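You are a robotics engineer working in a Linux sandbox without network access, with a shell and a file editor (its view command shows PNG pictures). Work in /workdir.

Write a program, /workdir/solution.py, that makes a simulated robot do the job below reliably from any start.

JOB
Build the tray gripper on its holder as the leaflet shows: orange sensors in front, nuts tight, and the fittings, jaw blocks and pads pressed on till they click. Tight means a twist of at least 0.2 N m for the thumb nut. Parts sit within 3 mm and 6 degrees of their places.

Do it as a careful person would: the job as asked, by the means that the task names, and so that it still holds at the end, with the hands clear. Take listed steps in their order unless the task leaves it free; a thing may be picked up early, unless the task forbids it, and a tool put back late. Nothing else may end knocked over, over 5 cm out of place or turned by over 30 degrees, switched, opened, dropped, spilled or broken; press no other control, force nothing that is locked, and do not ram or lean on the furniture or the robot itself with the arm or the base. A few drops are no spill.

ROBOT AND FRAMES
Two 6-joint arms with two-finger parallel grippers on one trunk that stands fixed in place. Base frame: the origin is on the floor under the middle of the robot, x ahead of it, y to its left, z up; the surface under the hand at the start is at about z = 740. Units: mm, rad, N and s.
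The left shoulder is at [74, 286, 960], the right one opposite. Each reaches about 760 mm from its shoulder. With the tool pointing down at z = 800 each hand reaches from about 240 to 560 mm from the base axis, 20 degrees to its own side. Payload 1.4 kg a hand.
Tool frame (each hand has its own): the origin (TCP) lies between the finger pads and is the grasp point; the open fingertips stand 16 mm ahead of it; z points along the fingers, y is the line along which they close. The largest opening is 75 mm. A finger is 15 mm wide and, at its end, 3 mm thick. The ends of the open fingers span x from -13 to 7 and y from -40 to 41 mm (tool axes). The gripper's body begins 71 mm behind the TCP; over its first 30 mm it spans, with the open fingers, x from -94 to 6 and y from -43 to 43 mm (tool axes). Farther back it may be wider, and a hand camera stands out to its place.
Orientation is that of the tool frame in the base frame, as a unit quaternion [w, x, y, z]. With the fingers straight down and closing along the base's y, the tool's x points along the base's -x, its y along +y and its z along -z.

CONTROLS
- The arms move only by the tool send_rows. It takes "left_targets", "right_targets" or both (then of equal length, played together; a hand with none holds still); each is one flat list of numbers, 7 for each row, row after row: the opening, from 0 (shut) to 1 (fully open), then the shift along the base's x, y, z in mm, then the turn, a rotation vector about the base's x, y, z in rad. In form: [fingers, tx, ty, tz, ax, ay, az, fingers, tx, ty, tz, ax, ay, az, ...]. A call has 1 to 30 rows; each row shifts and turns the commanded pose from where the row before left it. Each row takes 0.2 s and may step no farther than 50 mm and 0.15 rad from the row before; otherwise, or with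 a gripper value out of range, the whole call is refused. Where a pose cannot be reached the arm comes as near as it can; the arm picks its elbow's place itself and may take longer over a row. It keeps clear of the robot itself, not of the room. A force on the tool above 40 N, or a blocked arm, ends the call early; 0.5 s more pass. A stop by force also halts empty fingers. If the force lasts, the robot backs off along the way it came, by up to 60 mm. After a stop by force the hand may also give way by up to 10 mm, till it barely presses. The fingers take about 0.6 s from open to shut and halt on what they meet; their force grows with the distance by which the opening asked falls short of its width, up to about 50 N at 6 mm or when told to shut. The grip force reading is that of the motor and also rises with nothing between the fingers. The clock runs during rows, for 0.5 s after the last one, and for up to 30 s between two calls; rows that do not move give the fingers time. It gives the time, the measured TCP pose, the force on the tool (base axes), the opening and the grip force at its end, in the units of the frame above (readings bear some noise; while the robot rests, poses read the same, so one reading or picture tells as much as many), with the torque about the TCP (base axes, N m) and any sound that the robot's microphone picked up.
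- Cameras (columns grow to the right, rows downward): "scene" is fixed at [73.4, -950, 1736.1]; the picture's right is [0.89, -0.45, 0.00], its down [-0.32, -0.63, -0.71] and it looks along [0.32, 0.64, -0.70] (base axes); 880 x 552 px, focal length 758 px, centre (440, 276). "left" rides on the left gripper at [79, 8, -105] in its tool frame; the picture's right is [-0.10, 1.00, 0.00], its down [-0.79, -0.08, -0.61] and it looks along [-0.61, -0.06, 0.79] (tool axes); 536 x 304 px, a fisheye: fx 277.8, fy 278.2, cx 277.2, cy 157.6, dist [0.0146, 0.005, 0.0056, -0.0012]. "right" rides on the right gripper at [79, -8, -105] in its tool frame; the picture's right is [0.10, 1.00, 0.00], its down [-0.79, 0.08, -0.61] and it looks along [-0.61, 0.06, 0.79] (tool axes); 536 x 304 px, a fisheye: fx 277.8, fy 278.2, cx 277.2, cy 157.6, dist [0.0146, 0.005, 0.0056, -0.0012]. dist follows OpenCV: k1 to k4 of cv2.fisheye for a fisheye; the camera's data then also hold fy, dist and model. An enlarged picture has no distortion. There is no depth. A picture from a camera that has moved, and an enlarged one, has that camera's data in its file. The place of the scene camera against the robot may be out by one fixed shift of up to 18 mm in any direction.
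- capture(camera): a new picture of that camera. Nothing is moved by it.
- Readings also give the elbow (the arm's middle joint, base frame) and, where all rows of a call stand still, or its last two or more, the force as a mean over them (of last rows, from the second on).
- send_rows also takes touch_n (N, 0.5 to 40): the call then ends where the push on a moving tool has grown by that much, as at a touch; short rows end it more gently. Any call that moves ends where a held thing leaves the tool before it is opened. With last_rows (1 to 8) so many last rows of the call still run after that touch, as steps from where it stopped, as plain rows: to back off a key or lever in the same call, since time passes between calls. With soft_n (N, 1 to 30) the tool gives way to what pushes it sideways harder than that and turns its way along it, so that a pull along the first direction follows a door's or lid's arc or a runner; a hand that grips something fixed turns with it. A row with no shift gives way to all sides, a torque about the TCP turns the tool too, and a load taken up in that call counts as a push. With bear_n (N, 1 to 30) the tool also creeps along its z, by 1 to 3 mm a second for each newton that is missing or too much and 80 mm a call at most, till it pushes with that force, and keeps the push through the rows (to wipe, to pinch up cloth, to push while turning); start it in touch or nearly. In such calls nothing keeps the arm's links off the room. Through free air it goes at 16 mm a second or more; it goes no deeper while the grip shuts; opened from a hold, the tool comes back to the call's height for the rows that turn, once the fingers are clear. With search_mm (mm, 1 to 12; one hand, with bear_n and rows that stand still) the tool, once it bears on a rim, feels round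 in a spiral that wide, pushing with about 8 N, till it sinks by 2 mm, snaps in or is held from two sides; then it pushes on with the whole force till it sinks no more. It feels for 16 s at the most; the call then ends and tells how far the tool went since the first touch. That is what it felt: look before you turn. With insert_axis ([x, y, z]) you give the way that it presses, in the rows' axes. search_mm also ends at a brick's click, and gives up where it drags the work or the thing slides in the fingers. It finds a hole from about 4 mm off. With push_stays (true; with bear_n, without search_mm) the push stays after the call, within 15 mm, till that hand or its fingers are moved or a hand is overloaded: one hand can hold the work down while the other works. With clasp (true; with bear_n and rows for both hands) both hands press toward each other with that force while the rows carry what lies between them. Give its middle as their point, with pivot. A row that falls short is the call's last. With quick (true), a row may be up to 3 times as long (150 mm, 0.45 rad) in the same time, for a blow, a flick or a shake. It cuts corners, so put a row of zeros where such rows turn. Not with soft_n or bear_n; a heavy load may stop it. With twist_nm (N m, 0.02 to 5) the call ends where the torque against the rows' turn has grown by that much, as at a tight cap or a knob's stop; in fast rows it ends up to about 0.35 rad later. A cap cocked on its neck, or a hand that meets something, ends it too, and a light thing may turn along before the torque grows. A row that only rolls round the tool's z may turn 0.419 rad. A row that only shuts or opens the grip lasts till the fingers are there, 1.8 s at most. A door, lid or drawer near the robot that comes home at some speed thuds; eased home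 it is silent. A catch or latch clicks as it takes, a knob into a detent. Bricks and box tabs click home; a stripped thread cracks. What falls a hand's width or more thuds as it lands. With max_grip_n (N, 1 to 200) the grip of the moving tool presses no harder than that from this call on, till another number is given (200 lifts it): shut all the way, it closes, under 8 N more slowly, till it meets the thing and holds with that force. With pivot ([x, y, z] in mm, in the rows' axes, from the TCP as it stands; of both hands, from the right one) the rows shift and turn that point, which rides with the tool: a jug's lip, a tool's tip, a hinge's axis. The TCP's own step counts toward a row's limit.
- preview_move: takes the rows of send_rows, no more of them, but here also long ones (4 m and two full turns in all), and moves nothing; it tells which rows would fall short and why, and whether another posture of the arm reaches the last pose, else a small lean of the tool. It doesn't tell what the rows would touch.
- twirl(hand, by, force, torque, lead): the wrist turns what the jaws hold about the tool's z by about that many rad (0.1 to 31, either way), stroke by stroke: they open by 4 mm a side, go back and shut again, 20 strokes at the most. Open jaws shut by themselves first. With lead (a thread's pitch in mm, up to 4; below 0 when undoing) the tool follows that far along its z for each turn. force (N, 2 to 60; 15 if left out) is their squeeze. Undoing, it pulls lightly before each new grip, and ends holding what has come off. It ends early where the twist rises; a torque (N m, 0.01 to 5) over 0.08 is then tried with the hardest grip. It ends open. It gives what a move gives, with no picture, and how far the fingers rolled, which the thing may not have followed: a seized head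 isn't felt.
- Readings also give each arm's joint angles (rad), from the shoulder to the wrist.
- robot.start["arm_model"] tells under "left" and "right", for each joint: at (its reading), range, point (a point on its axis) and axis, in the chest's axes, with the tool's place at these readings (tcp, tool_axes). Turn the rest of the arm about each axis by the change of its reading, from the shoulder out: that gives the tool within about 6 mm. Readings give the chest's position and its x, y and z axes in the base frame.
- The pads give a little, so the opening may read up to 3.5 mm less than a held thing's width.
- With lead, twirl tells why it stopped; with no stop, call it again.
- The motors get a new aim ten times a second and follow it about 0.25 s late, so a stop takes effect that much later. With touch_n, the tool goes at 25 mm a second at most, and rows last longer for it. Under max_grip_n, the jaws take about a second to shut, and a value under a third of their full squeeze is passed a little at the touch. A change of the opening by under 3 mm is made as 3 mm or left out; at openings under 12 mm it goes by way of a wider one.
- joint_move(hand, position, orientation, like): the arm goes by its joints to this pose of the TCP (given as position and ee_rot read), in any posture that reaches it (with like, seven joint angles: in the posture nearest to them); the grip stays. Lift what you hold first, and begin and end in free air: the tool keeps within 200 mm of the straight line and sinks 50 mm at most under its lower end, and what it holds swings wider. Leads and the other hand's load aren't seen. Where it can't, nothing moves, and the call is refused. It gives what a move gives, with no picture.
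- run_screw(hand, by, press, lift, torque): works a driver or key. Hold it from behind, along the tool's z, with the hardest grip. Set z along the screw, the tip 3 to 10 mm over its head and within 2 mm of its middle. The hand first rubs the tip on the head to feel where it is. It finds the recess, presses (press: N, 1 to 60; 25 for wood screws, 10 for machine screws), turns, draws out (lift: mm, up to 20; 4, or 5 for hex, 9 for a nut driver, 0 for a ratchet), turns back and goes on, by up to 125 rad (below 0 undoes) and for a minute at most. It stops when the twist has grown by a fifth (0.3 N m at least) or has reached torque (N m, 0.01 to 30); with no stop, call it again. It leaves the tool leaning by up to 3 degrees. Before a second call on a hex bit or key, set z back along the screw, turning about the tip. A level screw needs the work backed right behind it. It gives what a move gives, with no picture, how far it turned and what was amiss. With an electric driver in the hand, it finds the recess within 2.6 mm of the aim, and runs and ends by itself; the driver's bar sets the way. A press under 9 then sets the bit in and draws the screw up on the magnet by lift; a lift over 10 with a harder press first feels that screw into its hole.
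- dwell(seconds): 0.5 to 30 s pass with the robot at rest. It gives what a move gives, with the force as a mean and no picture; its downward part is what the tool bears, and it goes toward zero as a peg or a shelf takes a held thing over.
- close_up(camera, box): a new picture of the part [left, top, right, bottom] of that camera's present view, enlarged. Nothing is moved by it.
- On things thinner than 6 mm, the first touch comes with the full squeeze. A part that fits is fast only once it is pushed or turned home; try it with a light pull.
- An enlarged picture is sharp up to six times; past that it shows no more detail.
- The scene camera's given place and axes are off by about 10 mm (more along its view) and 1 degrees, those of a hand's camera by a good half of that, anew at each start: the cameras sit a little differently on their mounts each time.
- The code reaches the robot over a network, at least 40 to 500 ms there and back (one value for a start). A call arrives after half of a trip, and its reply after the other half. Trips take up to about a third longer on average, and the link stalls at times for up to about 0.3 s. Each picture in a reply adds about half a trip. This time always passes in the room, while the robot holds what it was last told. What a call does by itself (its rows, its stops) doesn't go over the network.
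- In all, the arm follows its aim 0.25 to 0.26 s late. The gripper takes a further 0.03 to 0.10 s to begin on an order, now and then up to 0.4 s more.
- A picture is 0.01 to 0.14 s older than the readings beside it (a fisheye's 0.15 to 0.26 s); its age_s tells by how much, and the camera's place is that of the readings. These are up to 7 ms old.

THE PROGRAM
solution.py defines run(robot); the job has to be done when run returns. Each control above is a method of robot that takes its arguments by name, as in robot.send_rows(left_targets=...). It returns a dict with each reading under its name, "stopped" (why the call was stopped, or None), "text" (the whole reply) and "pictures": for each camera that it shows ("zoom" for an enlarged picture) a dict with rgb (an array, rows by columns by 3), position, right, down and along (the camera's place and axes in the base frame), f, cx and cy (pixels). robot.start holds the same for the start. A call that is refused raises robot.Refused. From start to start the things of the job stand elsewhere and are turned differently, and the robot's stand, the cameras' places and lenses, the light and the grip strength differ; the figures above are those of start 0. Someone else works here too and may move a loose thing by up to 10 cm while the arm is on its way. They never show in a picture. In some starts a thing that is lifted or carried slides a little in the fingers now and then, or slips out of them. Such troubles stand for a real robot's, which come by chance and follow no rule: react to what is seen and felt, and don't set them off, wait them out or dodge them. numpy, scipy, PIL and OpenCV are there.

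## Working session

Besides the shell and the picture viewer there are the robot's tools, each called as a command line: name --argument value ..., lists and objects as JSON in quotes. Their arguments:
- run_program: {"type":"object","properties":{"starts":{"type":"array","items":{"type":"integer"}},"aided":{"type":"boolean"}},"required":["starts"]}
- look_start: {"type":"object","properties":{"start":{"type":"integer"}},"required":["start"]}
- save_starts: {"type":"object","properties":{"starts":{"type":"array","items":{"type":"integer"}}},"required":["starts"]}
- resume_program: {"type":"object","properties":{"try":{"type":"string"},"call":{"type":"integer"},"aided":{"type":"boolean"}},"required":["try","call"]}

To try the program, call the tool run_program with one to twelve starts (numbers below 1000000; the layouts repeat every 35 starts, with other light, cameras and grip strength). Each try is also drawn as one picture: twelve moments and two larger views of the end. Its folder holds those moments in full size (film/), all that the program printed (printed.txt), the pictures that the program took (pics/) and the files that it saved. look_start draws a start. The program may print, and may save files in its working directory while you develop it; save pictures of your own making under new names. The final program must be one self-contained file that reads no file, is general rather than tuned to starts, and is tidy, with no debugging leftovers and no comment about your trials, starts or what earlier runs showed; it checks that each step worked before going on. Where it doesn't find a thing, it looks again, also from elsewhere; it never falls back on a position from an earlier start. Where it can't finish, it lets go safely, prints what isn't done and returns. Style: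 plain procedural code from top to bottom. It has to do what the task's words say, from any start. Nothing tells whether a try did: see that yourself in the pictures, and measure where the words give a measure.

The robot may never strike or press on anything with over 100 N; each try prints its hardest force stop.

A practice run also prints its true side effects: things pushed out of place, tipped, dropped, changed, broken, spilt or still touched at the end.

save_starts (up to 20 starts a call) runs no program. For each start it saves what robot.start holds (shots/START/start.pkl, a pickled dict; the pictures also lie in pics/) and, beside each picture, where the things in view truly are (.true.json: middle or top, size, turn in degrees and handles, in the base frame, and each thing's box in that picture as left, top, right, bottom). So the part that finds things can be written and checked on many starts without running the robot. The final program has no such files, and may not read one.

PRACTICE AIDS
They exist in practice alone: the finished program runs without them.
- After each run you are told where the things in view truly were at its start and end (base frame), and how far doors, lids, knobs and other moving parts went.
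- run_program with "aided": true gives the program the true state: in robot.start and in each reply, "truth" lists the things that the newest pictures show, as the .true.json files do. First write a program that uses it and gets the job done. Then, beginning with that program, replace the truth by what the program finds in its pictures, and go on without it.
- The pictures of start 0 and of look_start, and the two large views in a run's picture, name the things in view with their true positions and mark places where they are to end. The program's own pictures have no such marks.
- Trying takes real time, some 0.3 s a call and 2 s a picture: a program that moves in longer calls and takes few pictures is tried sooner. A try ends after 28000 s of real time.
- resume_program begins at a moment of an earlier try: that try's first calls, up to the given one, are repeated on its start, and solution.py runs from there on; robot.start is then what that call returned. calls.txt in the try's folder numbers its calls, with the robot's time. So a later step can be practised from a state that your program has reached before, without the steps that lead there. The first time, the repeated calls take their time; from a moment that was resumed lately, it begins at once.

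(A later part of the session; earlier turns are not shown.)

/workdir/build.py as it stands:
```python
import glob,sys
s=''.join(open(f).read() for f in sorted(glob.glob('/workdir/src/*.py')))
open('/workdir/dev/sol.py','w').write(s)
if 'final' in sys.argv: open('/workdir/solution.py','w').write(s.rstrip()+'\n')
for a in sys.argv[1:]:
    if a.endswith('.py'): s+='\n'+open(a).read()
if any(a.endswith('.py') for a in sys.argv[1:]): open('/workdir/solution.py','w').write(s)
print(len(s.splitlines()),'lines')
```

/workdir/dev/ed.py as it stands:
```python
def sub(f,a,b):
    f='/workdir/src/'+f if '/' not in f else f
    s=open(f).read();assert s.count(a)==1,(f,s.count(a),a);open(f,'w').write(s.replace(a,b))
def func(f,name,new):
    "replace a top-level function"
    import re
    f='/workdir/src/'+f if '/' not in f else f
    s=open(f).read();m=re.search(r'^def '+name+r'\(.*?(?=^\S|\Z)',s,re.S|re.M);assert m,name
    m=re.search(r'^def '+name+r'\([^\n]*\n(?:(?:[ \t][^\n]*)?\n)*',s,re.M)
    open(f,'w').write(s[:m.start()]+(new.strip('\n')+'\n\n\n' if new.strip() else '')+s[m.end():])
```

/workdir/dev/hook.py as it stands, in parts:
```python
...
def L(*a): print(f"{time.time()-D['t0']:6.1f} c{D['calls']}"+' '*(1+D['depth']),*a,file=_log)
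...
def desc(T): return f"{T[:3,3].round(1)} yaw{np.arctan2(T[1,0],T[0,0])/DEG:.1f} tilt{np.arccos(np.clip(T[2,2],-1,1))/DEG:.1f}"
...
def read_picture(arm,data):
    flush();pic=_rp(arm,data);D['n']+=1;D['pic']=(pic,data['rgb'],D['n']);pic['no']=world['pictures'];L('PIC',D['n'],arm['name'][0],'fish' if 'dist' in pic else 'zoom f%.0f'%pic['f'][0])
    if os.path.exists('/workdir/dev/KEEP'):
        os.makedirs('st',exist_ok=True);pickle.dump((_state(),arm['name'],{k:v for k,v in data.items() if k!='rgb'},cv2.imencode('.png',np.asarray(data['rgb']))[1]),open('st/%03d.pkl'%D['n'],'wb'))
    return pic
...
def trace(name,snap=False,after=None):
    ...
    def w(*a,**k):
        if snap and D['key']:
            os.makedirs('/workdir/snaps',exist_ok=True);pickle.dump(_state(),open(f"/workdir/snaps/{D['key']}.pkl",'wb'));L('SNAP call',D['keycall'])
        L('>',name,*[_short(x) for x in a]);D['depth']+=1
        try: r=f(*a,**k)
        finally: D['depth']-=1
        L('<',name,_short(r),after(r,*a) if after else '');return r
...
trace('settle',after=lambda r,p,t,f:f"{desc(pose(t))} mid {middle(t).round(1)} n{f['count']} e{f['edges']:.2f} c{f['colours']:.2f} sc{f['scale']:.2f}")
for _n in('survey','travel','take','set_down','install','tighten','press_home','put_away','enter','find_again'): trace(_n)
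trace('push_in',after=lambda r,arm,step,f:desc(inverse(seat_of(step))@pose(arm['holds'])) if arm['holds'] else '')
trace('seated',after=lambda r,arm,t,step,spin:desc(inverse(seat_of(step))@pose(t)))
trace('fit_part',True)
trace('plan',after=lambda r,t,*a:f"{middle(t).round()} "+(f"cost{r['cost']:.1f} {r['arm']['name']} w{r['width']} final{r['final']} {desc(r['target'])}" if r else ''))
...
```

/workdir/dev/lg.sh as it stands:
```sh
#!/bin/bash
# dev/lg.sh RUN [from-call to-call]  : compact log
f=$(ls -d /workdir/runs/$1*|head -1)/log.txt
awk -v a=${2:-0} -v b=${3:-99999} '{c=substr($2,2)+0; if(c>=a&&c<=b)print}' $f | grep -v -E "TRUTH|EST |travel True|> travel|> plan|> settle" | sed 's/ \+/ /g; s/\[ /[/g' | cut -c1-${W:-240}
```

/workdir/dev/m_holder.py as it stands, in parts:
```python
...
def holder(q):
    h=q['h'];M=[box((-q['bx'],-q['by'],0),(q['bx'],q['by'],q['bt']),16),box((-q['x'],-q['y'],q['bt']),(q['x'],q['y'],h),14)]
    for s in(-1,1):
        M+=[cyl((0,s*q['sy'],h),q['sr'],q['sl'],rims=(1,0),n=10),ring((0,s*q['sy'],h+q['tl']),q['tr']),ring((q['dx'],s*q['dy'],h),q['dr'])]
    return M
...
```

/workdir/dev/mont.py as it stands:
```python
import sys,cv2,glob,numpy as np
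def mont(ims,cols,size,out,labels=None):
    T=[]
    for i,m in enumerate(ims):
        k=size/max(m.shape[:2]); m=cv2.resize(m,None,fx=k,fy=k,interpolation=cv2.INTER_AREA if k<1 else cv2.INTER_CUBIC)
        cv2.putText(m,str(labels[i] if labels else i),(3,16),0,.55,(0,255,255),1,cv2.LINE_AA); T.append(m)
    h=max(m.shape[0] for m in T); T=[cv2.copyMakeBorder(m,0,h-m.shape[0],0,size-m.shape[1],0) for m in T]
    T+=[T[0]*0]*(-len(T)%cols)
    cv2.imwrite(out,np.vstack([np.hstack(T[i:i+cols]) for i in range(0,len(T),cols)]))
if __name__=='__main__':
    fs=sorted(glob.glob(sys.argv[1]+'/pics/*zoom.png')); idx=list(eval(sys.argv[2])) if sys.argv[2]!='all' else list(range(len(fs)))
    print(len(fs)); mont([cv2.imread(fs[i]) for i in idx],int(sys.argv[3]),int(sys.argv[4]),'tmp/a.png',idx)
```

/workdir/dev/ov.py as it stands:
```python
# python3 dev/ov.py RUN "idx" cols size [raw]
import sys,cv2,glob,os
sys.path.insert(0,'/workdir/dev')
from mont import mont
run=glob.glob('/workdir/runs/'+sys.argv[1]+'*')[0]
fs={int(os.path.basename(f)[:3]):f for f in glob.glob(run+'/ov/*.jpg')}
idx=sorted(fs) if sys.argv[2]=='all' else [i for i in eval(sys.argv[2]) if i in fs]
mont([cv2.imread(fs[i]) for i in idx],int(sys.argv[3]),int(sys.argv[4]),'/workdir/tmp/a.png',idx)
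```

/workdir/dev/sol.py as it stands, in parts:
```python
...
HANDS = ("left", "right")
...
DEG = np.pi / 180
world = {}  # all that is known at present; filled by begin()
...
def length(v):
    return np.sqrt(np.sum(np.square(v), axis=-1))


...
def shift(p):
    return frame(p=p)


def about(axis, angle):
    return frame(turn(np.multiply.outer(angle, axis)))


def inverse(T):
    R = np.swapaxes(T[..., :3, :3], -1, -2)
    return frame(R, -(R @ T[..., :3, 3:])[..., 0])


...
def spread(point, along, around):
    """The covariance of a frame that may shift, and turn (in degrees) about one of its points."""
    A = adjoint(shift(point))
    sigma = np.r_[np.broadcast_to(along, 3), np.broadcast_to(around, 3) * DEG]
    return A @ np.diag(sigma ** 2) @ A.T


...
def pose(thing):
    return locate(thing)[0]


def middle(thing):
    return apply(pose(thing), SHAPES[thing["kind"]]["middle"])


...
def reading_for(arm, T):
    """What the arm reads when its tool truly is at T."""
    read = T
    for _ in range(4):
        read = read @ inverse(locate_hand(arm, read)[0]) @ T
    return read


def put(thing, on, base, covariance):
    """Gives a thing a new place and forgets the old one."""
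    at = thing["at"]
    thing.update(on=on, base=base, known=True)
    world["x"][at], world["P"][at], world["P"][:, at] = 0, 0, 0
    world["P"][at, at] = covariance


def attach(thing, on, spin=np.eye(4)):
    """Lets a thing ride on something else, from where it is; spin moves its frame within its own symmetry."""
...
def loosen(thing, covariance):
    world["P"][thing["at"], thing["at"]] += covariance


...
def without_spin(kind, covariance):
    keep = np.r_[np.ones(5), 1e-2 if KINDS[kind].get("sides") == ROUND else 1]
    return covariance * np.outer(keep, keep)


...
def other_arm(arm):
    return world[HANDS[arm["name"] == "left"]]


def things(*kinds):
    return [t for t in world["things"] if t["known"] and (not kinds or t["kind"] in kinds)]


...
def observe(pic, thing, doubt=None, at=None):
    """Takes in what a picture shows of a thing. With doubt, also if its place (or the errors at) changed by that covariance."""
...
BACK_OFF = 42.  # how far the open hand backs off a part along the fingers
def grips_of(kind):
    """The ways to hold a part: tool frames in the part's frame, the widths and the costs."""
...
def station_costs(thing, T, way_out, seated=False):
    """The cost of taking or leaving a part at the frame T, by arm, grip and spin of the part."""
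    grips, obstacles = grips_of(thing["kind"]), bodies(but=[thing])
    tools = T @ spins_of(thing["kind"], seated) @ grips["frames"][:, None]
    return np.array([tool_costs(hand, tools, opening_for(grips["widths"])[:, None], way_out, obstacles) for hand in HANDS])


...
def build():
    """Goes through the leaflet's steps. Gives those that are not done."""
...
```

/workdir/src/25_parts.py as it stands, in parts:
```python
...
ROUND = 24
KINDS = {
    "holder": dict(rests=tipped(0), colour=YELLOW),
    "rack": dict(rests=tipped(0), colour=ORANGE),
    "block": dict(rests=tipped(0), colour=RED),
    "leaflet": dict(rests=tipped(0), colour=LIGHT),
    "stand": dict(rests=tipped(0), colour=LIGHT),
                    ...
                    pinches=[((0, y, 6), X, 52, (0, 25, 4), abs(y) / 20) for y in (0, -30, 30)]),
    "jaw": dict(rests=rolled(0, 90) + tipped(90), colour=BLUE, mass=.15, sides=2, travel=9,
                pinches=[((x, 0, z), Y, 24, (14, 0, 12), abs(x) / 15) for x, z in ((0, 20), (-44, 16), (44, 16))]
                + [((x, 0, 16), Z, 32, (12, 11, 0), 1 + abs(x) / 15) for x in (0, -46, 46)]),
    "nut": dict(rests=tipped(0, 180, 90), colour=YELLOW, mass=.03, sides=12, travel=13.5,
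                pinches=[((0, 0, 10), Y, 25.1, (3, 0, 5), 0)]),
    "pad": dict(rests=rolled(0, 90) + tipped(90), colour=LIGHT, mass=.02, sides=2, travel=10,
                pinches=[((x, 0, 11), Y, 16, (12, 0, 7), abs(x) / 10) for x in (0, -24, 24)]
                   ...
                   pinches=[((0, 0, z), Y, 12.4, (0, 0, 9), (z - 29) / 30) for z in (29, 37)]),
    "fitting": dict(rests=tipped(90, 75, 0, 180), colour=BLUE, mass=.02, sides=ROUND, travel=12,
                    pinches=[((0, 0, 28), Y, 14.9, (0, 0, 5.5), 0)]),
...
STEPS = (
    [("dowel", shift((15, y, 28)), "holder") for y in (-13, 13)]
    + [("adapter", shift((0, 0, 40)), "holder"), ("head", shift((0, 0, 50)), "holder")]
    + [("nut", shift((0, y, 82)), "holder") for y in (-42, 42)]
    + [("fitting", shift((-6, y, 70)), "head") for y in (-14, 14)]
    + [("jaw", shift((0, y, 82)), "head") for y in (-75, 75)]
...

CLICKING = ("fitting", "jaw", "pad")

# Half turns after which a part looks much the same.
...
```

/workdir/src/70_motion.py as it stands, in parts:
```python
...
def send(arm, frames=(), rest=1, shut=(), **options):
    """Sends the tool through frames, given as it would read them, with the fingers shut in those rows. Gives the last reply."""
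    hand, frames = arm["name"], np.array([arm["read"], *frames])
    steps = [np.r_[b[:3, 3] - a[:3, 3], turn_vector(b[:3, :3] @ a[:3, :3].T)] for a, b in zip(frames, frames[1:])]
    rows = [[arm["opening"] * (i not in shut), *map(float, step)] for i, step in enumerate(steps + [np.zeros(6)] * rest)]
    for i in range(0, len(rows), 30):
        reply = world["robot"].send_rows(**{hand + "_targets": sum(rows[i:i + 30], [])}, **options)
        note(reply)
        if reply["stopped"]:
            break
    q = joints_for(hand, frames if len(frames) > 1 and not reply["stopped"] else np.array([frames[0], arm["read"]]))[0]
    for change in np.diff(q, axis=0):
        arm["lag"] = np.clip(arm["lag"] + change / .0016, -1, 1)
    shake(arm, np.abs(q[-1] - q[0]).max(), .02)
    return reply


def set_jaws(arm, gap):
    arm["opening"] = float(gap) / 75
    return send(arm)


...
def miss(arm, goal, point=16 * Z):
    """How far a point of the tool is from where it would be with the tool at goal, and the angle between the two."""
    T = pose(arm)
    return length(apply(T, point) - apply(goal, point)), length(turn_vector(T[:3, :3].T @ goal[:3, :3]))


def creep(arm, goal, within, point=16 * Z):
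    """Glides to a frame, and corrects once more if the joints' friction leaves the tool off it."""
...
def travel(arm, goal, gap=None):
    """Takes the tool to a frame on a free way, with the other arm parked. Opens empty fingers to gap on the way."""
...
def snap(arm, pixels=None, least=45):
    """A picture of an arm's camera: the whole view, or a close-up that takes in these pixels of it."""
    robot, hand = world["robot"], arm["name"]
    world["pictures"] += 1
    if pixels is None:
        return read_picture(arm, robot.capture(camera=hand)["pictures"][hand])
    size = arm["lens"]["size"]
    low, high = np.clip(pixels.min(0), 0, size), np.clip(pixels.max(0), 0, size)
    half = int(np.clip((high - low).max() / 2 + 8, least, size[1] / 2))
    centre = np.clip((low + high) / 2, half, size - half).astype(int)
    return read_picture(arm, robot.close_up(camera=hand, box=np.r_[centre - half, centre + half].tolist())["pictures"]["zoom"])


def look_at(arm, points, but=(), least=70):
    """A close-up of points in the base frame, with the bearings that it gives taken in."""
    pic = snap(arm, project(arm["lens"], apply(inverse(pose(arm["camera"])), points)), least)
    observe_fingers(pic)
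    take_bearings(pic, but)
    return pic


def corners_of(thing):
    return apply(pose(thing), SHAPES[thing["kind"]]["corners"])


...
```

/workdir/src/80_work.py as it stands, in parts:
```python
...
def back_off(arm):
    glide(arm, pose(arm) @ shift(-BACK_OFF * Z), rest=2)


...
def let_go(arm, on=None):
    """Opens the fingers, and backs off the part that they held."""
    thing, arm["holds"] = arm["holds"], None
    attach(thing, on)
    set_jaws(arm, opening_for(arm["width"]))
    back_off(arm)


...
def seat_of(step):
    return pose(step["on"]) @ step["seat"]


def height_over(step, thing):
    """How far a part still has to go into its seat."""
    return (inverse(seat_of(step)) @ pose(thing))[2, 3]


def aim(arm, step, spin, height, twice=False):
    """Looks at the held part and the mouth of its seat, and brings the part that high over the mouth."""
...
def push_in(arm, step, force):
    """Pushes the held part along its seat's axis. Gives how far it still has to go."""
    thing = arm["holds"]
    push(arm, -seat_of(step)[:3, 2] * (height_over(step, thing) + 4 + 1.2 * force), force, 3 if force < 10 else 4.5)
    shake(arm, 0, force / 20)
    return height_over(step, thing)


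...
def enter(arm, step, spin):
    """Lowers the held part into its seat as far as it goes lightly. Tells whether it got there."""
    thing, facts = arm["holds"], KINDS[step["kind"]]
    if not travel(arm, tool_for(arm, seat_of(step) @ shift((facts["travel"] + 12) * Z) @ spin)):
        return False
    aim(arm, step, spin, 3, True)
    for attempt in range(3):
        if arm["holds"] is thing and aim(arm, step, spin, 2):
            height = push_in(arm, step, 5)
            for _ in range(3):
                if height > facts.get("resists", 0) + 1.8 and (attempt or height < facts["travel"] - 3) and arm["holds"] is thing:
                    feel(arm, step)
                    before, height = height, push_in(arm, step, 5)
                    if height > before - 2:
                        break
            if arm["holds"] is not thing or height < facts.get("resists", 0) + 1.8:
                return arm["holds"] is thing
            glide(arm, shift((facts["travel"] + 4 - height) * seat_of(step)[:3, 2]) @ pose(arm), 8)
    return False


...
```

```bash
cd /workdir && W=250 dev/lg.sh 013 | grep -v -E "fit (holder|stand|block|head|plate|pad|adapter)"; python3 dev/ov.py 013 all 4 400
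```

```text
 28.7 c0 RESUME (np.float64(1.1356262884921813), '/workdir/snaps/k233.2_16932_11928.pkl')
 29.8 c1 send_ r n1 o34 [0. 0. 0.] -> t234.3 [431.0, -90.5, 850.8] F [0.1, 0.0, 0.4] T [-0.01, -0.04, -0.04] gap 34.0 0.0 
 34.0 c2 send_ r n18 o0 [0.5 0.6 0.1] {'quick': True} -> t239.1 [432.1, -89.9, 850.1] F [0.9, 0.1, -0.7] T [0.0, 0.01, -0.01] gap 34.0 0.0 
 37.8 c3 send_ r n18 o0 [-0.9 0.4 0.5] {'quick': True} -> t243.8 [431.0, -89.1, 851.4] F [0.6, -0.8, 0.4] T [-0.01, -0.03, -0.02] gap 34.4 0.2 
 43.0 c4 send_ r n18 o0 [0.2 -0.4 -1.2] {'quick': True} -> t248.6 [430.8, -90.1, 849.1] F [1.1, 1.0, 0.2] T [-0.04, -0.01, -0.05] gap 34.8 0.0 
 45.2 c5 PIC 1 l zoom f1045
 45.4 c5 fit nut n90 e0.84 c0.91 s1.1 [0.2 -0. -1. ] 1.1deg
 47.3 c6 PIC 2 r zoom f1001
 47.5 c6 fit nut n94 e0.96 c1.00 s7.9 [-0.8 0.2 -0.1] 6.5deg
 47.5 c6 REL [0.3 -0.4 4.8] yaw84.7 tilt0.1 tool [435.3 -98.2 847.8] yaw-90.9 tilt171.8 [0.56 0.69 1.17 0.97 0.11 -1.01]
 52.7 c7 send_ r n18 o0 [0.6 0.9 1.2] {'quick': True} -> t254.7 [431.0, -88.8, 850.4] F [0.0, 0.4, -0.3] T [-0.02, 0.03, -0.02] gap 34.0 0.0 
 57.3 c8 send_ r n18 o0 [-0.7 -0.1 -0.6] {'quick': True} -> t259.5 [430.7, -88.9, 850.2] F [-0.1, -0.4, 0.0] T [0.02, 0.0, -0.01] gap 34.4 0.1 
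 61.8 c9 send_ r n18 o0 [-0.4 -0. -0.8] {'quick': True} -> t264.2 [430.2, -89.4, 849.4] F [0.6, 0.9, -0.3] T [0.0, 0.01, -0.05] gap 33.6 0.1 
 63.3 c10 PIC 3 l zoom f1045
 63.5 c10 fit nut n85 e0.98 c0.91 s2.6 [0.3 0.2 -1.3] 1.2deg
 65.3 c11 PIC 4 r zoom f999
 65.4 c11 fit nut n94 e0.94 c1.00 s1.5 [-0.3 0.3 -0.2] 2.6deg
 65.4 c11 REL [0.2 -0.2 3.7] yaw86.3 tilt0.0 tool [434.8 -97.7 848. ] yaw-91.1 tilt171.7 [0.56 0.69 1.17 0.97 0.11 -1.01]
 70.6 c12 send_ r n18 o0 [1.2 0.4 -0.2] {'quick': True} -> t270.4 [431.6, -88.1, 849.4] F [2.7, 1.6, -0.5] T [-0.03, -0.01, 0.02] gap 34.0 0.0 
 75.3 c13 send_ r n18 o0 [-1.3 -0.4 -0.8] {'quick': True} -> t275.1 [429.8, -89.6, 848.2] F [1.7, 0.4, 0.7] T [-0.03, 0.03, -0.01] gap 34.4 0.0 
 80.3 c14 send_ r n18 o0 [0.5 1. -0.1] {'quick': True} -> t280.0 [431.5, -87.9, 848.7] F [0.4, 0.8, 0.2] T [0.01, -0.03, 0.05] gap 33.6 0.0 
 81.9 c15 PIC 5 l zoom f1044
 82.1 c15 fit nut n81 e0.93 c0.90 s2.0 [0.1 0. -1.4] 3.0deg
 84.2 c16 PIC 6 r zoom f997
 84.3 c16 fit nut n94 e0.93 c1.00 s0.3 [-0. -0.1 0. ] 1.9deg
 84.3 c16 REL [0.2 -0.2 2.3] yaw85.4 tilt0.1 tool [436.1 -96.3 847.5] yaw-90.7 tilt171.5 [0.56 0.69 1.17 0.97 0.11 -1.02]
 90.8 c17 send_ r n18 o0 [-0.1 -1. -1.1] {'quick': True} -> t286.1 [430.8, -89.2, 846.6] F [0.5, 0.1, -0.5] T [-0.02, 0.01, -0.04] gap 34.0 0.1 
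 96.2 c18 send_ r n18 o0 [-0.4 0.5 0.6] {'quick': True} -> t290.8 [431.2, -88.6, 847.8] F [0.3, 1.0, -0.9] T [-0.01, -0.02, 0.01] gap 34.0 0.0 
 101.5 c19 send_ r n18 o0 [-0.8 -0.1 -1. ] {'quick': True} -> t295.6 [430.0, -88.8, 846.9] F [-1.0, 0.6, 0.4] T [0.02, -0.04, 0.02] gap 34.4 0.0 
 103.1 c20 PIC 7 l zoom f1049
 103.2 c20 fit nut n90 e0.96 c1.00 s2.4 [0.3 0. -1.3] 7.5deg
 105.0 c21 PIC 8 r zoom f998
 105.1 c21 fit nut n94 e0.94 c1.00 s2.5 [-0.1 -0. -0.3] 7.3deg
 105.1 c21 REL [0.3 -0.2 1. ] yaw99.1 tilt0.2 tool [434.8 -97.3 845.7] yaw-91.0 tilt171.9 [0.57 0.69 1.17 0.97 0.11 -1.01]
 106.9 c22 PIC 9 l zoom f1041
 107.1 c22 fit nut n89 e0.89 c0.92 s0.7 [0.3 0.1 0.1] 0.1deg
 109.0 c23 PIC 10 r zoom f998
 109.2 c23 fit nut n94 e0.94 c0.95 s0.7 [-0.1 -0. -0.2] 0.4deg
 109.2 c23 REL [0.3 -0.2 1.1] yaw99.4 tilt0.2 tool [434.8 -97.3 845.8] yaw-91.0 tilt171.9 [0.57 0.69 1.17 0.97 0.11 -1.01]
 109.2 c23 SNAPNUT 19
 110.7 c24 send_ r n1 o0 [0. 0. 0.] -> t299.3 [431.0, -88.7, 847.0] F [2.1, -0.6, 0.7] T [0.05, -0.11, 0.02] gap 24.8 50.1 
 118.8 c25 send_ r n20 o0 [-1.7 -0.4 -1.4] {'twist_nm': 0.3} -> t304.1 [430.1, -91.3, 845.2] F [1.1, -0.5, 0.6] T [-0.02, -0.07, 0.03] gap 24.8 49.5 
 118.8 c25 REL [0.3 -0.2 1.1] yaw99.4 tilt0.2 tool [434.7 -97. 845.5] yaw119.7 tilt170.7 [0.49 0.67 1.21 1.01 -0.19 1.51]
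 120.1 c26 send_ r n1 o34 [0. 0. 0.] -> t305.2 [428.4, -90.0, 845.5] F [0.6, 0.3, -0.6] T [-0.03, -0.04, 0.0] gap 34.4 0.2 
 121.8 c27 send_ r n8 o34 [3.2 -0.9 0.3] {'quick': True} -> t307.6 [431.5, -90.1, 845.9] F [1.0, 0.4, -0.2] T [0.06, 0.02, -0.02] gap 34.4 0.0 
 124.1 c28 send_ r n1 o0 [0. 0. 0.] -> t308.7 [431.2, -90.5, 845.2] F [-1.5, -1.8, 1.0] T [0.01, -0.27, 0.05] gap 23.2 49.8 
 132.0 c29 send_ r n20 o0 [-1.8 -0.1 -0.7] {'twist_nm': 0.3} -> t313.5 [430.1, -90.7, 844.4] F [2.1, -0.1, 0.6] T [0.03, -0.06, 0.0] gap 23.2 50.3 
 132.0 c29 REL [0.3 -0.2 1.1] yaw99.4 tilt0.2 tool [434.8 -96.3 844.7] yaw120.1 tilt171.0 [0.48 0.68 1.19 1.02 -0.18 1.5 ]
 133.1 c30 send_ r n1 o34 [0. 0. 0.] -> t314.6 [429.3, -90.9, 844.2] F [0.4, 0.0, -0.5] T [0.02, 0.01, 0.01] gap 34.4 0.0 
 134.4 c31 send_ r n8 o34 [2.7 0.3 1.1] {'quick': True} -> t317.0 [432.0, -89.9, 845.4] F [1.2, -0.4, 0.0] T [0.0, 0.01, 0.01] gap 34.4 0.0 
 135.7 c32 send_ r n1 o0 [0. 0. 0.] -> t318.1 [431.0, -90.1, 845.3] F [1.0, -0.4, 0.0] T [-0.02, 0.26, -0.02] gap 24.4 49.9 
 143.9 c33 send_ r n20 o0 [-1.7 -0.3 -0.9] {'twist_nm': 0.3} -> t322.6 [431.1, -91.1, 844.1] F [-3.3, -2.3, 0.3] T [0.28, -0.21, -0.06] gap 23.2 50.3 row 16: the torque grew by the amount asked [reset] 
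 143.9 c33 REL [0.3 -0.2 1.1] yaw99.4 tilt0.2 tool [434.9 -97.2 844.4] yaw156.3 tilt171.2 [0.49 0.7 1.16 0.95 -0.15 0.87]
 146.2 c34 send_ r n14 o0 [2.6 1.2 0. ] {'twist_nm': 0.3} -> t324.0 [431.8, -92.2, 844.5] F [0.7, 1.2, 1.3] T [-0.03, 0.07, -0.07] gap 23.2 49.3 row 4: the torque grew by the amount asked [reset] 
 146.3 c34 REL [0.3 -0.2 1.1] yaw99.4 tilt0.2 tool [436.1 -98.1 844.8] yaw155.3 tilt171.1 [0.49 0.7 1.16 0.96 -0.15 0.89]
 152.7 c35 send_ r n14 o0 [2.1 1. 0. ] {'twist_nm': 0.5} -> t328.2 [432.2, -92.7, 844.2] F [-1.1, -0.8, -0.2] T [0.12, -0.2, 0.08] gap 23.2 50.1 row 8: the torque grew by the amount asked [reset] 
 152.7 c35 REL [0.3 -0.2 1.1] yaw99.4 tilt0.2 tool [436.5 -98.6 844.5] yaw146.6 tilt171.4 [0.48 0.71 1.14 0.99 -0.16 1.04]
 159.1 c36 send_ r n14 o0 [1.9 0.9 0. ] {'twist_nm': 0.8} -> t333.3 [432.3, -93.5, 844.2] F [-2.4, -2.5, 0.1] T [0.37, -0.38, 0.58] gap 24.0 50.0 
 159.1 c36 REL [0.3 -0.2 1.1] yaw99.4 tilt0.2 tool [436.8 -99.3 844.6] yaw127.7 tilt171.3 [0.48 0.72 1.13 1.06 -0.18 1.36]
 164.1 c37 send_ r n14 o0 [1.6 0.9 0. ] {'twist_nm': 1.5} -> t336.8 [431.1, -96.9, 844.2] F [1.6, -2.2, 2.3] T [0.02, -0.02, 0.1] gap 23.2 49.9 
 164.1 c37 REL [0.3 -0.2 1.1] yaw99.4 tilt0.2 tool [435.9 -102.8 844.6] yaw102.7 tilt169.7 [0.47 0.72 1.13 1.14 -0.18 1.8 ]
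 165.4 c38 send_ r n1 o34 [0. 0. 0.] -> t337.9 [433.6, -92.7, 844.6] F [-0.1, -0.4, 0.3] T [-0.04, 0.02, 0.03] gap 34.0 0.1 
 166.9 c39 PIC 11 l zoom f1046
 167.1 c39 fit nut n101 e0.87 c0.92 s1.1 [0.1 0. -1.1] 0.6deg
 168.9 c40 PIC 12 r zoom f995
 169.1 c40 fit nut n94 e0.97 c1.00 s2.8 [-0.2 -0.3 0.3] 0.9deg
 169.1 c40 REL [0.2 -0.4 0.2] yaw98.9 tilt0.2 tool [439.4 -99.3 844.9] yaw101.8 tilt171.4 [0.47 0.72 1.13 1.13 -0.16 1.81]
 169.2 c40 missing []
```

View /workdir/tmp/a.png

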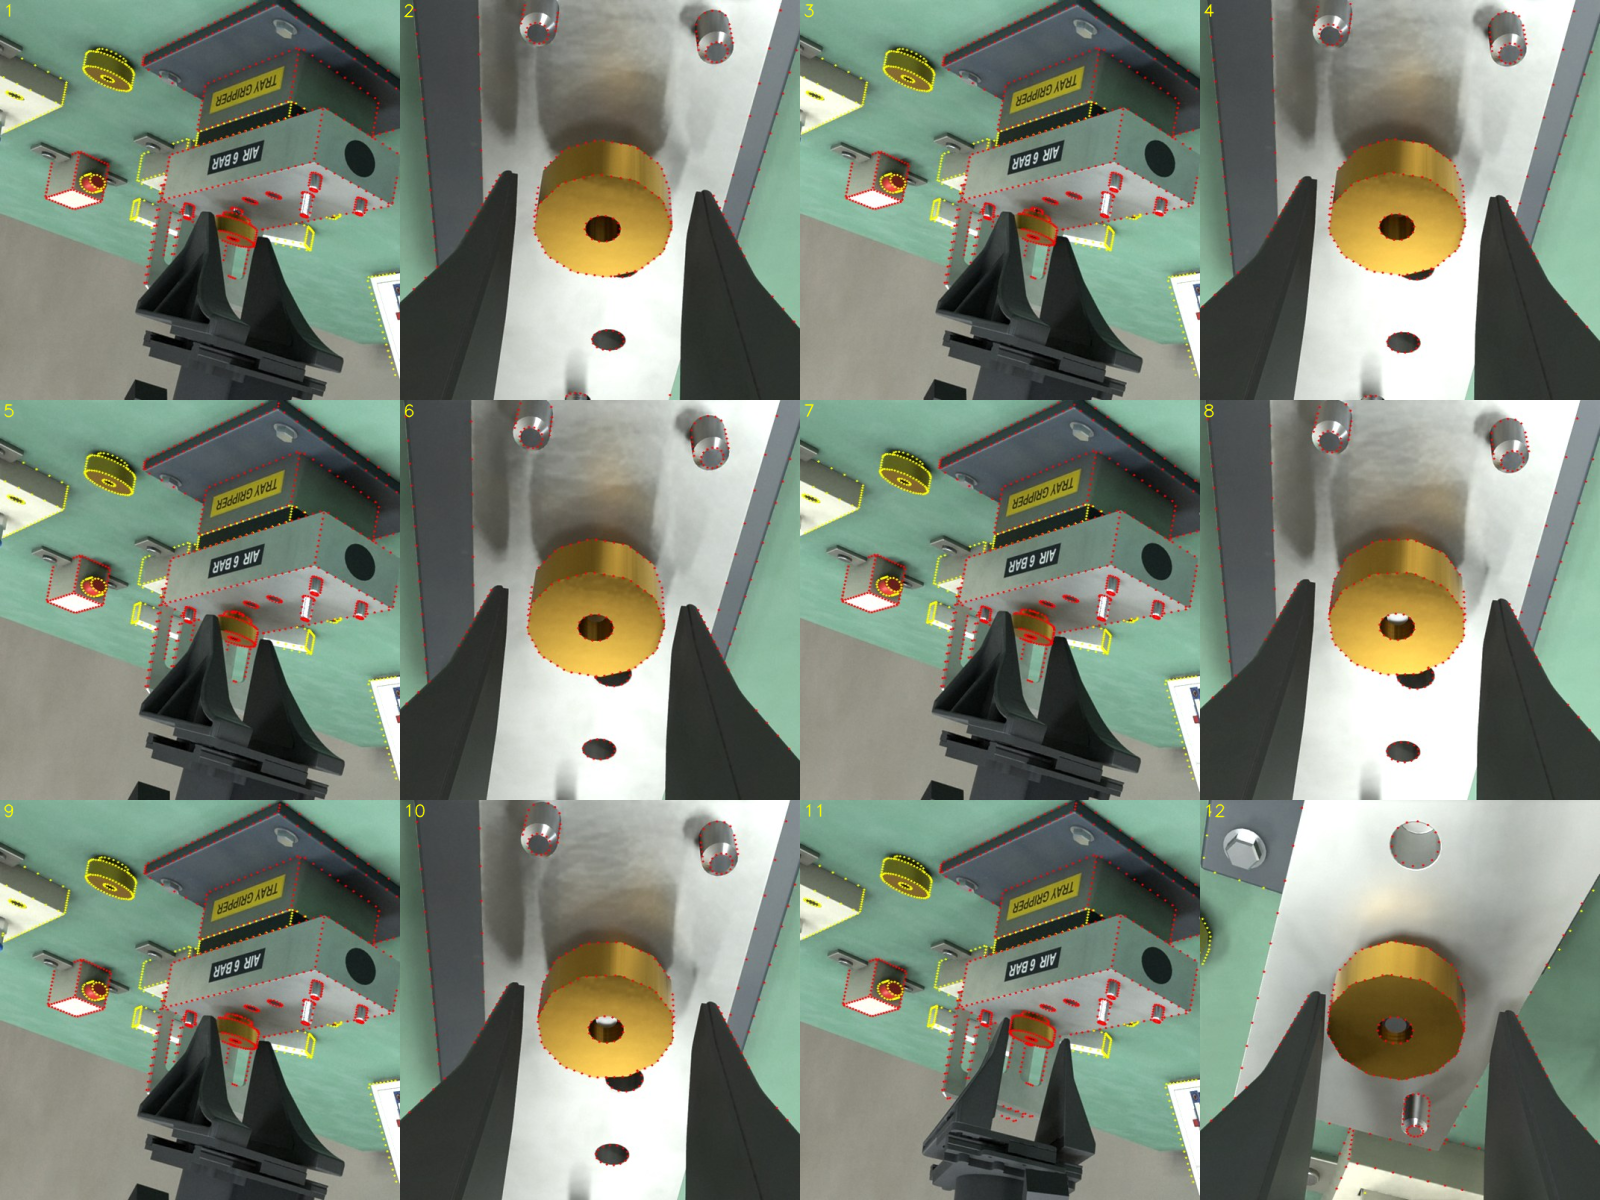

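```bash
cd /workdir
python3 - <<'E'
import sys;sys.path.insert(0,'dev')
from ed import *
func('80_work.py','seated','''
def look_at_seat(arm, thing, step, doubt):
    """Looks at a part that is on its seat, with the other camera too if need be. Tells whether it showed."""
    doubt = without_spin(step["kind"], doubt)
    return any(observe(look_at(viewer, corners_of(thing), [thing], 70 if viewer is arm else 45), thing, doubt)
               for viewer in (arm, other_arm(arm)))


def seated(arm, thing, step, spin):
    """Looks whether a part that was let go sits as deep as it should."""
    depth = np.clip(height_over(step, thing), 0, KINDS[step["kind"]].get("thread", 0))
    sigma = spread(np.zeros(3), (.25, .25, .5), (1, 1, 8 if step["kind"] == "nut" else .6))
    put(thing, step["on"], step["seat"] @ shift(depth * Z) @ spin, without_spin(step["kind"], sigma))
    if not look_at_seat(arm, thing, step, spread(np.zeros(3), (.8, .8, 4), 3)):
        thing.update(known=False, on=None)
    return thing["known"] and height_over(step, thing) < depth + 1.6


def nut_strokes(thing, step):
    """The best arm to turn a nut with, and the tool's frames in the seat's from the start to the end of a stroke."""
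    grips, costs = grips_of("nut"), station_costs(thing, seat_of(step), 8 * Z, True)
    totals = np.cumsum([np.roll(costs, k, axis=-1) for k in range(14)], axis=0)
    counts = np.arange(14)[:, None, None, None]
    costs = totals / (counts + 1) + grips["costs"][:, None] + 50 / (counts + 1e-3)
    count, hand, grip, first = np.unravel_index(costs[2:].argmin(), costs[2:].shape)
    if not np.isfinite(costs[2:].min()):
        return None, None
    angles = (first - np.linspace(0, count + 2, 2 * count + 5)) * 15 * DEG
    return world[HANDS[hand]], about(Z, angles) @ grips["frames"][grip]


def nut_readings(arm, step, tools, height):
    return [reading_for(arm, seat_of(step) @ shift(height * Z) @ T) for T in tools]


def run_down(arm, step, tools, height, press):
    """Turns a nut down by quick strokes, by up to two turns and not all the way."""
    gain = (len(tools) - 1) * 7.5 / 360 * PITCH
    tools = tools[np.linspace(0, len(tools) - 1, (len(tools) + 1) // 3 + 1).round().astype(int)]
    for _ in range(int(np.clip(height - .4, gain, 2.2 * PITCH) / gain + 1e-6)):
        turning = [arm["read"]] + nut_readings(arm, step, tools[1:], height - press)
        height -= gain
        send(arm, turning + turning[-1:] * 2 + nut_readings(arm, step, tools[-2::-1], height), shut=range(len(turning) + 1), quick=True)


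def twist_home(arm, step, tools, height):
    """Turns a nut on by slow strokes. Tells whether it resisted twice in a row."""
    opening, stops = arm["opening"] * 75, 0
    for _ in range(int(100 / len(tools)) + 2):
        set_jaws(arm, 0)
        stopped = send(arm, nut_readings(arm, step, tools[1::1], height), twist_nm=.3 + .1 * (stops > 0))["stopped"]
        stops = stops + 1 if stopped and "torque" in stopped else 0
        set_jaws(arm, opening)
        here = np.argmin([miss(arm, seat_of(step) @ T)[1] for T in tools])
        height = max(height - here * 7.5 / 360 * PITCH, 0)
        send(arm, nut_readings(arm, step, [*tools[here:0:-2], tools[0]], height), quick=True)
        if stops == 2:
            return True
    return False


def tighten(thing, step):
    """Screws down a nut that is on its stud. Tells whether it is tight."""
    arm, tools = nut_strokes(thing, step)
    if arm is None or not travel(arm, seat_of(step) @ shift(height_over(step, thing) * Z) @ tools[0] @ shift(-BACK_OFF * Z), 39):
        return False
    before, tight = np.inf, False
    for _ in range(10):
        loosen(thing, spread(np.zeros(3), (.1, .1, 1), (.2, .2, 15)))
        if not look_at_seat(arm, thing, step, spread(np.zeros(3), (.3, .3, 3), 1)):
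            break
        height = height_over(step, thing)
        if tight and height < .7:
            back_off(arm)
            return True
        creep(arm, seat_of(step) @ shift(height * Z) @ tools[0], 1.5)
        if height > 1:
            run_down(arm, step, tools, height, 2 * (height > 4 and not .3 < before - height < 4))
        tight, before = height <= 1 and twist_home(arm, step, tools, height), height
    back_off(arm)
    return False
''')
func('80_work.py','install','''
def press_home(arm, step, clicks):
    """Presses the held part on, ever harder, till there are more clicks than that. Tells whether there are."""
    for force in (10, 16, 22, 28, 34):
        if world["clicks"] == clicks and arm["holds"]:
            push_in(arm, step, force)
    return world["clicks"] > clicks


def install(arm, step, spin):
    """Puts the held part into its seat. Tells whether it sits there and is fast."""
    thing, kind, clicks = arm["holds"], step["kind"], world["clicks"]
    if not enter(arm, step, spin) or kind in CLICKING and not press_home(arm, step, clicks) or not arm["holds"]:
        return False
    let_go(arm, step["on"])
    if not seated(arm, thing, step, spin):
        return False
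    attach(thing, step["on"], inverse(spin) if kind != "nut" else np.eye(4))
    return kind != "nut" or tighten(thing, step)
''')
sub('80_work.py','''    for attempt in range(3):
        if arm["holds"] is thing and aim(arm, step, spin, 2):''','''    for attempt in range(3):
        if arm["holds"] is thing and aim(arm, step, spin, 2, attempt > 0):''')
sub('25_parts.py','sides=12, travel=13.5,','sides=12, travel=13.5, resists=6, thread=6,')
sub('25_parts.py','CLICKING = ("fitting", "jaw", "pad")','CLICKING = ("fitting", "jaw", "pad")\nPITCH = 1.  # of the studs\' thread')
sub('25_parts.py','mass=.02, sides=ROUND, travel=12,','mass=.02, sides=ROUND, travel=12, resists=5,')
sub('25_parts.py','sides=2, travel=9,','sides=2, travel=9, resists=4,')
sub('25_parts.py','sides=2, travel=10,','sides=2, travel=10, resists=4,')
sub('70_motion.py','''    if pixels is None:
        return read_picture(arm, robot.capture(camera=hand)["pictures"][hand])
    size = arm["lens"]["size"]
    low, high = np.clip(pixels.min(0), 0, size), np.clip(pixels.max(0), 0, size)
    half = int(np.clip((high - low).max() / 2 + 8, least, size[1] / 2))
    centre = np.clip((low + high) / 2, half, size - half).astype(int)
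    return read_picture(arm, robot.close_up(camera=hand, box=np.r_[centre - half, centre + half].tolist())["pictures"]["zoom"])''',
'''    if pixels is None:
        reply = robot.capture(camera=hand)
    else:
        size = arm["lens"]["size"]
        low, high = np.clip(pixels.min(0), 0, size), np.clip(pixels.max(0), 0, size)
        half = int(np.clip((high - low).max() / 2 + 8, least, size[1] / 2))
        centre = np.clip((low + high) / 2, half, size - half).astype(int)
        reply = robot.close_up(camera=hand, box=np.r_[centre - half, centre + half].tolist())
    world["clicks"] += reply["text"].count("click")
    return read_picture(arm, reply["pictures"][hand if pixels is None else "zoom"])''')
s=open('dev/hook.py').read()
s=s.replace("'press_home',","'press_home','twist_home',")
s=s.replace("trace('fit_part',True)","trace('look_at_seat',after=lambda r,arm,t,step,d:desc(inverse(seat_of(step))@pose(t)))\ntrace('fit_part',True)")
s=s.replace("            return r\n        return f","            elif 'click' in r['text'] or 'ound' in r['text']: L('   TEXT',r['text'][:300])\n            return r\n        return f")
open('dev/hook.py','w').write(s)
E
cat > dev/e1.py <<'E'
_fp=fit_part
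def fit_part(step):
    global range
    return _fp(step)
_inst=install
def install(*a):
    if not _inst(*a): raise Exception('install failed')
    return True
def main():
    step=world['steps'][4];arm=world['right'];t=min(things('nut'),key=lambda t:length(middle(t)-seat_of(step)[:3,3]))
    if step['part'] is None:
        back_off(arm);L(tighten(t,step));step['part']=t;t['done']=True
    world['steps']=world['steps'][:5]+[{"kind": kind, "place": place, "under": under, "part": None} for kind, place, under in STEPS[5:]]
    build()
E
python3 build.py dev/hook.py dev/e1.py; grep -n "" runs/013_start0/calls.txt | sed -n 163,169p
```

```text
1933 lines
163:163 290.8 s send_rows
164:164 295.6 s send_rows
165:165 295.8 s close_up
166:166 296.5 s close_up
167:167 297.1 s close_up
168:168 297.9 s close_up
169:169 299.3 s send_rows
```

resume_program --try "013_start0" --call 164

```text
start 0: the program ran to its end; ended at 504 s after 102 calls; force stops 1, the hardest at 44 N; side effects: grip head is still touched; grip fitting is still touched; picture: runs/014_start0/film.png
truly, at the start (base frame, mm): adapter plate middle [550.0, 69.0, 745.0], turned 164.0 degrees; gripper head middle [370.0, 222.0, 760.0], turned 110.0 degrees; dowel pin middle [256.0, -340.0, 755.0], turned 124.0 degrees; finger plate middle [490.0, -243.0, 799.0], turned -90.0 degrees; lock pin middle [435.0, -374.0, 764.0], turned 90.0 degrees; tray sensor middle [301.0, -354.0, 768.0], turned -90.0 degrees; rubber buffer middle [252.0, -224.0, 757.0], turned -43.0 degrees; dowel pin middle [384.0, -195.0, 755.0], turned 56.0 degrees; finger plate middle [490.0, -287.0, 799.0], turned -90.0 degrees; lock pin middle [435.0, -426.0, 764.0], turned 90.0 degrees; tray sensor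 middle [349.0, -354.0, 768.0], turned -90.0 degrees; rubber buffer middle [527.0, -151.0, 756.0], turned -81.0 degrees; thumb nut middle [318.0, -47.0, 747.0], turned -47.0 degrees; air fitting middle [301.0, -306.0, 763.0], turned -90.0 degrees; jaw block middle [586.0, 166.0, 756.0], turned -90.0 degrees; finger pad middle [567.0, -321.0, 749.0], turned 140.0 degrees
truly, at the end (base frame, mm): adapter plate middle [430.0, -49.0, 785.0], turned -90.0 degrees; gripper head middle [429.0, -49.0, 810.0], turned -90.0 degrees; finger plate middle [490.0, -243.0, 799.0], turned -90.0 degrees; lock pin middle [435.0, -374.0, 764.0], turned 90.0 degrees; tray sensor middle [301.0, -354.0, 768.0], turned -90.0 degrees; rubber buffer middle [252.0, -224.0, 757.0], turned -43.0 degrees; finger plate middle [490.0, -287.0, 799.0], turned -90.0 degrees; lock pin middle [435.0, -426.0, 764.0], turned 90.0 degrees; tray sensor middle [349.0, -354.0, 768.0], turned -90.0 degrees; rubber buffer middle [527.0, -151.0, 756.0], turned -81.0 degrees; thumb nut middle [430.0, -92.0, 829.0], turned -54.0 degrees; air fitting middle [301.0, -306.0, 763.0], turned -90.0 degrees; jaw block middle [586.0, 166.0, 756.0], turned -90.0 degrees; finger pad middle [567.0, -321.0, 749.0], turned 140.0 degrees; thumb nut middle [430.0, -8.0, 829.0], turned 104.0 degrees; air fitting middle [423.0, -63.0, 827.0], turned -15.0 degrees
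Traceback (most recent call last):
  File "solution.py", line 1916, in run
    main()
    ~~~~^^
  File "solution.py", line 1933, in main
    build()
    ~~~~~^^
  File "solution.py", line 1804, in build
    if not fit_part(step):
           ~~~~~~~~^^^^^^
  File "solution.py", line 1923, in fit_part
    return _fp(step)
  File "solution.py", line 1891, in w
    try: r=f(*a,**k)
           ~^^^^^^^^
  File "solution.py", line 1789, in fit_part
    elif install(arm, step, inverse(seat) @ leg["target"]):
         ~~~~~~~^^^^^^^^^^^^^^^^^^^^^^^^^^^^^^^^^^^^^^^^^^
  File "solution.py", line 1926, in install
    if not _inst(*a): raise Exception('install failed')
                      ^^^^^^^^^^^^^^^^^^^^^^^^^^^^^^^^^
Exception: install failed

missing []
real 335 s, clock 503, calls 102, pics 21
```

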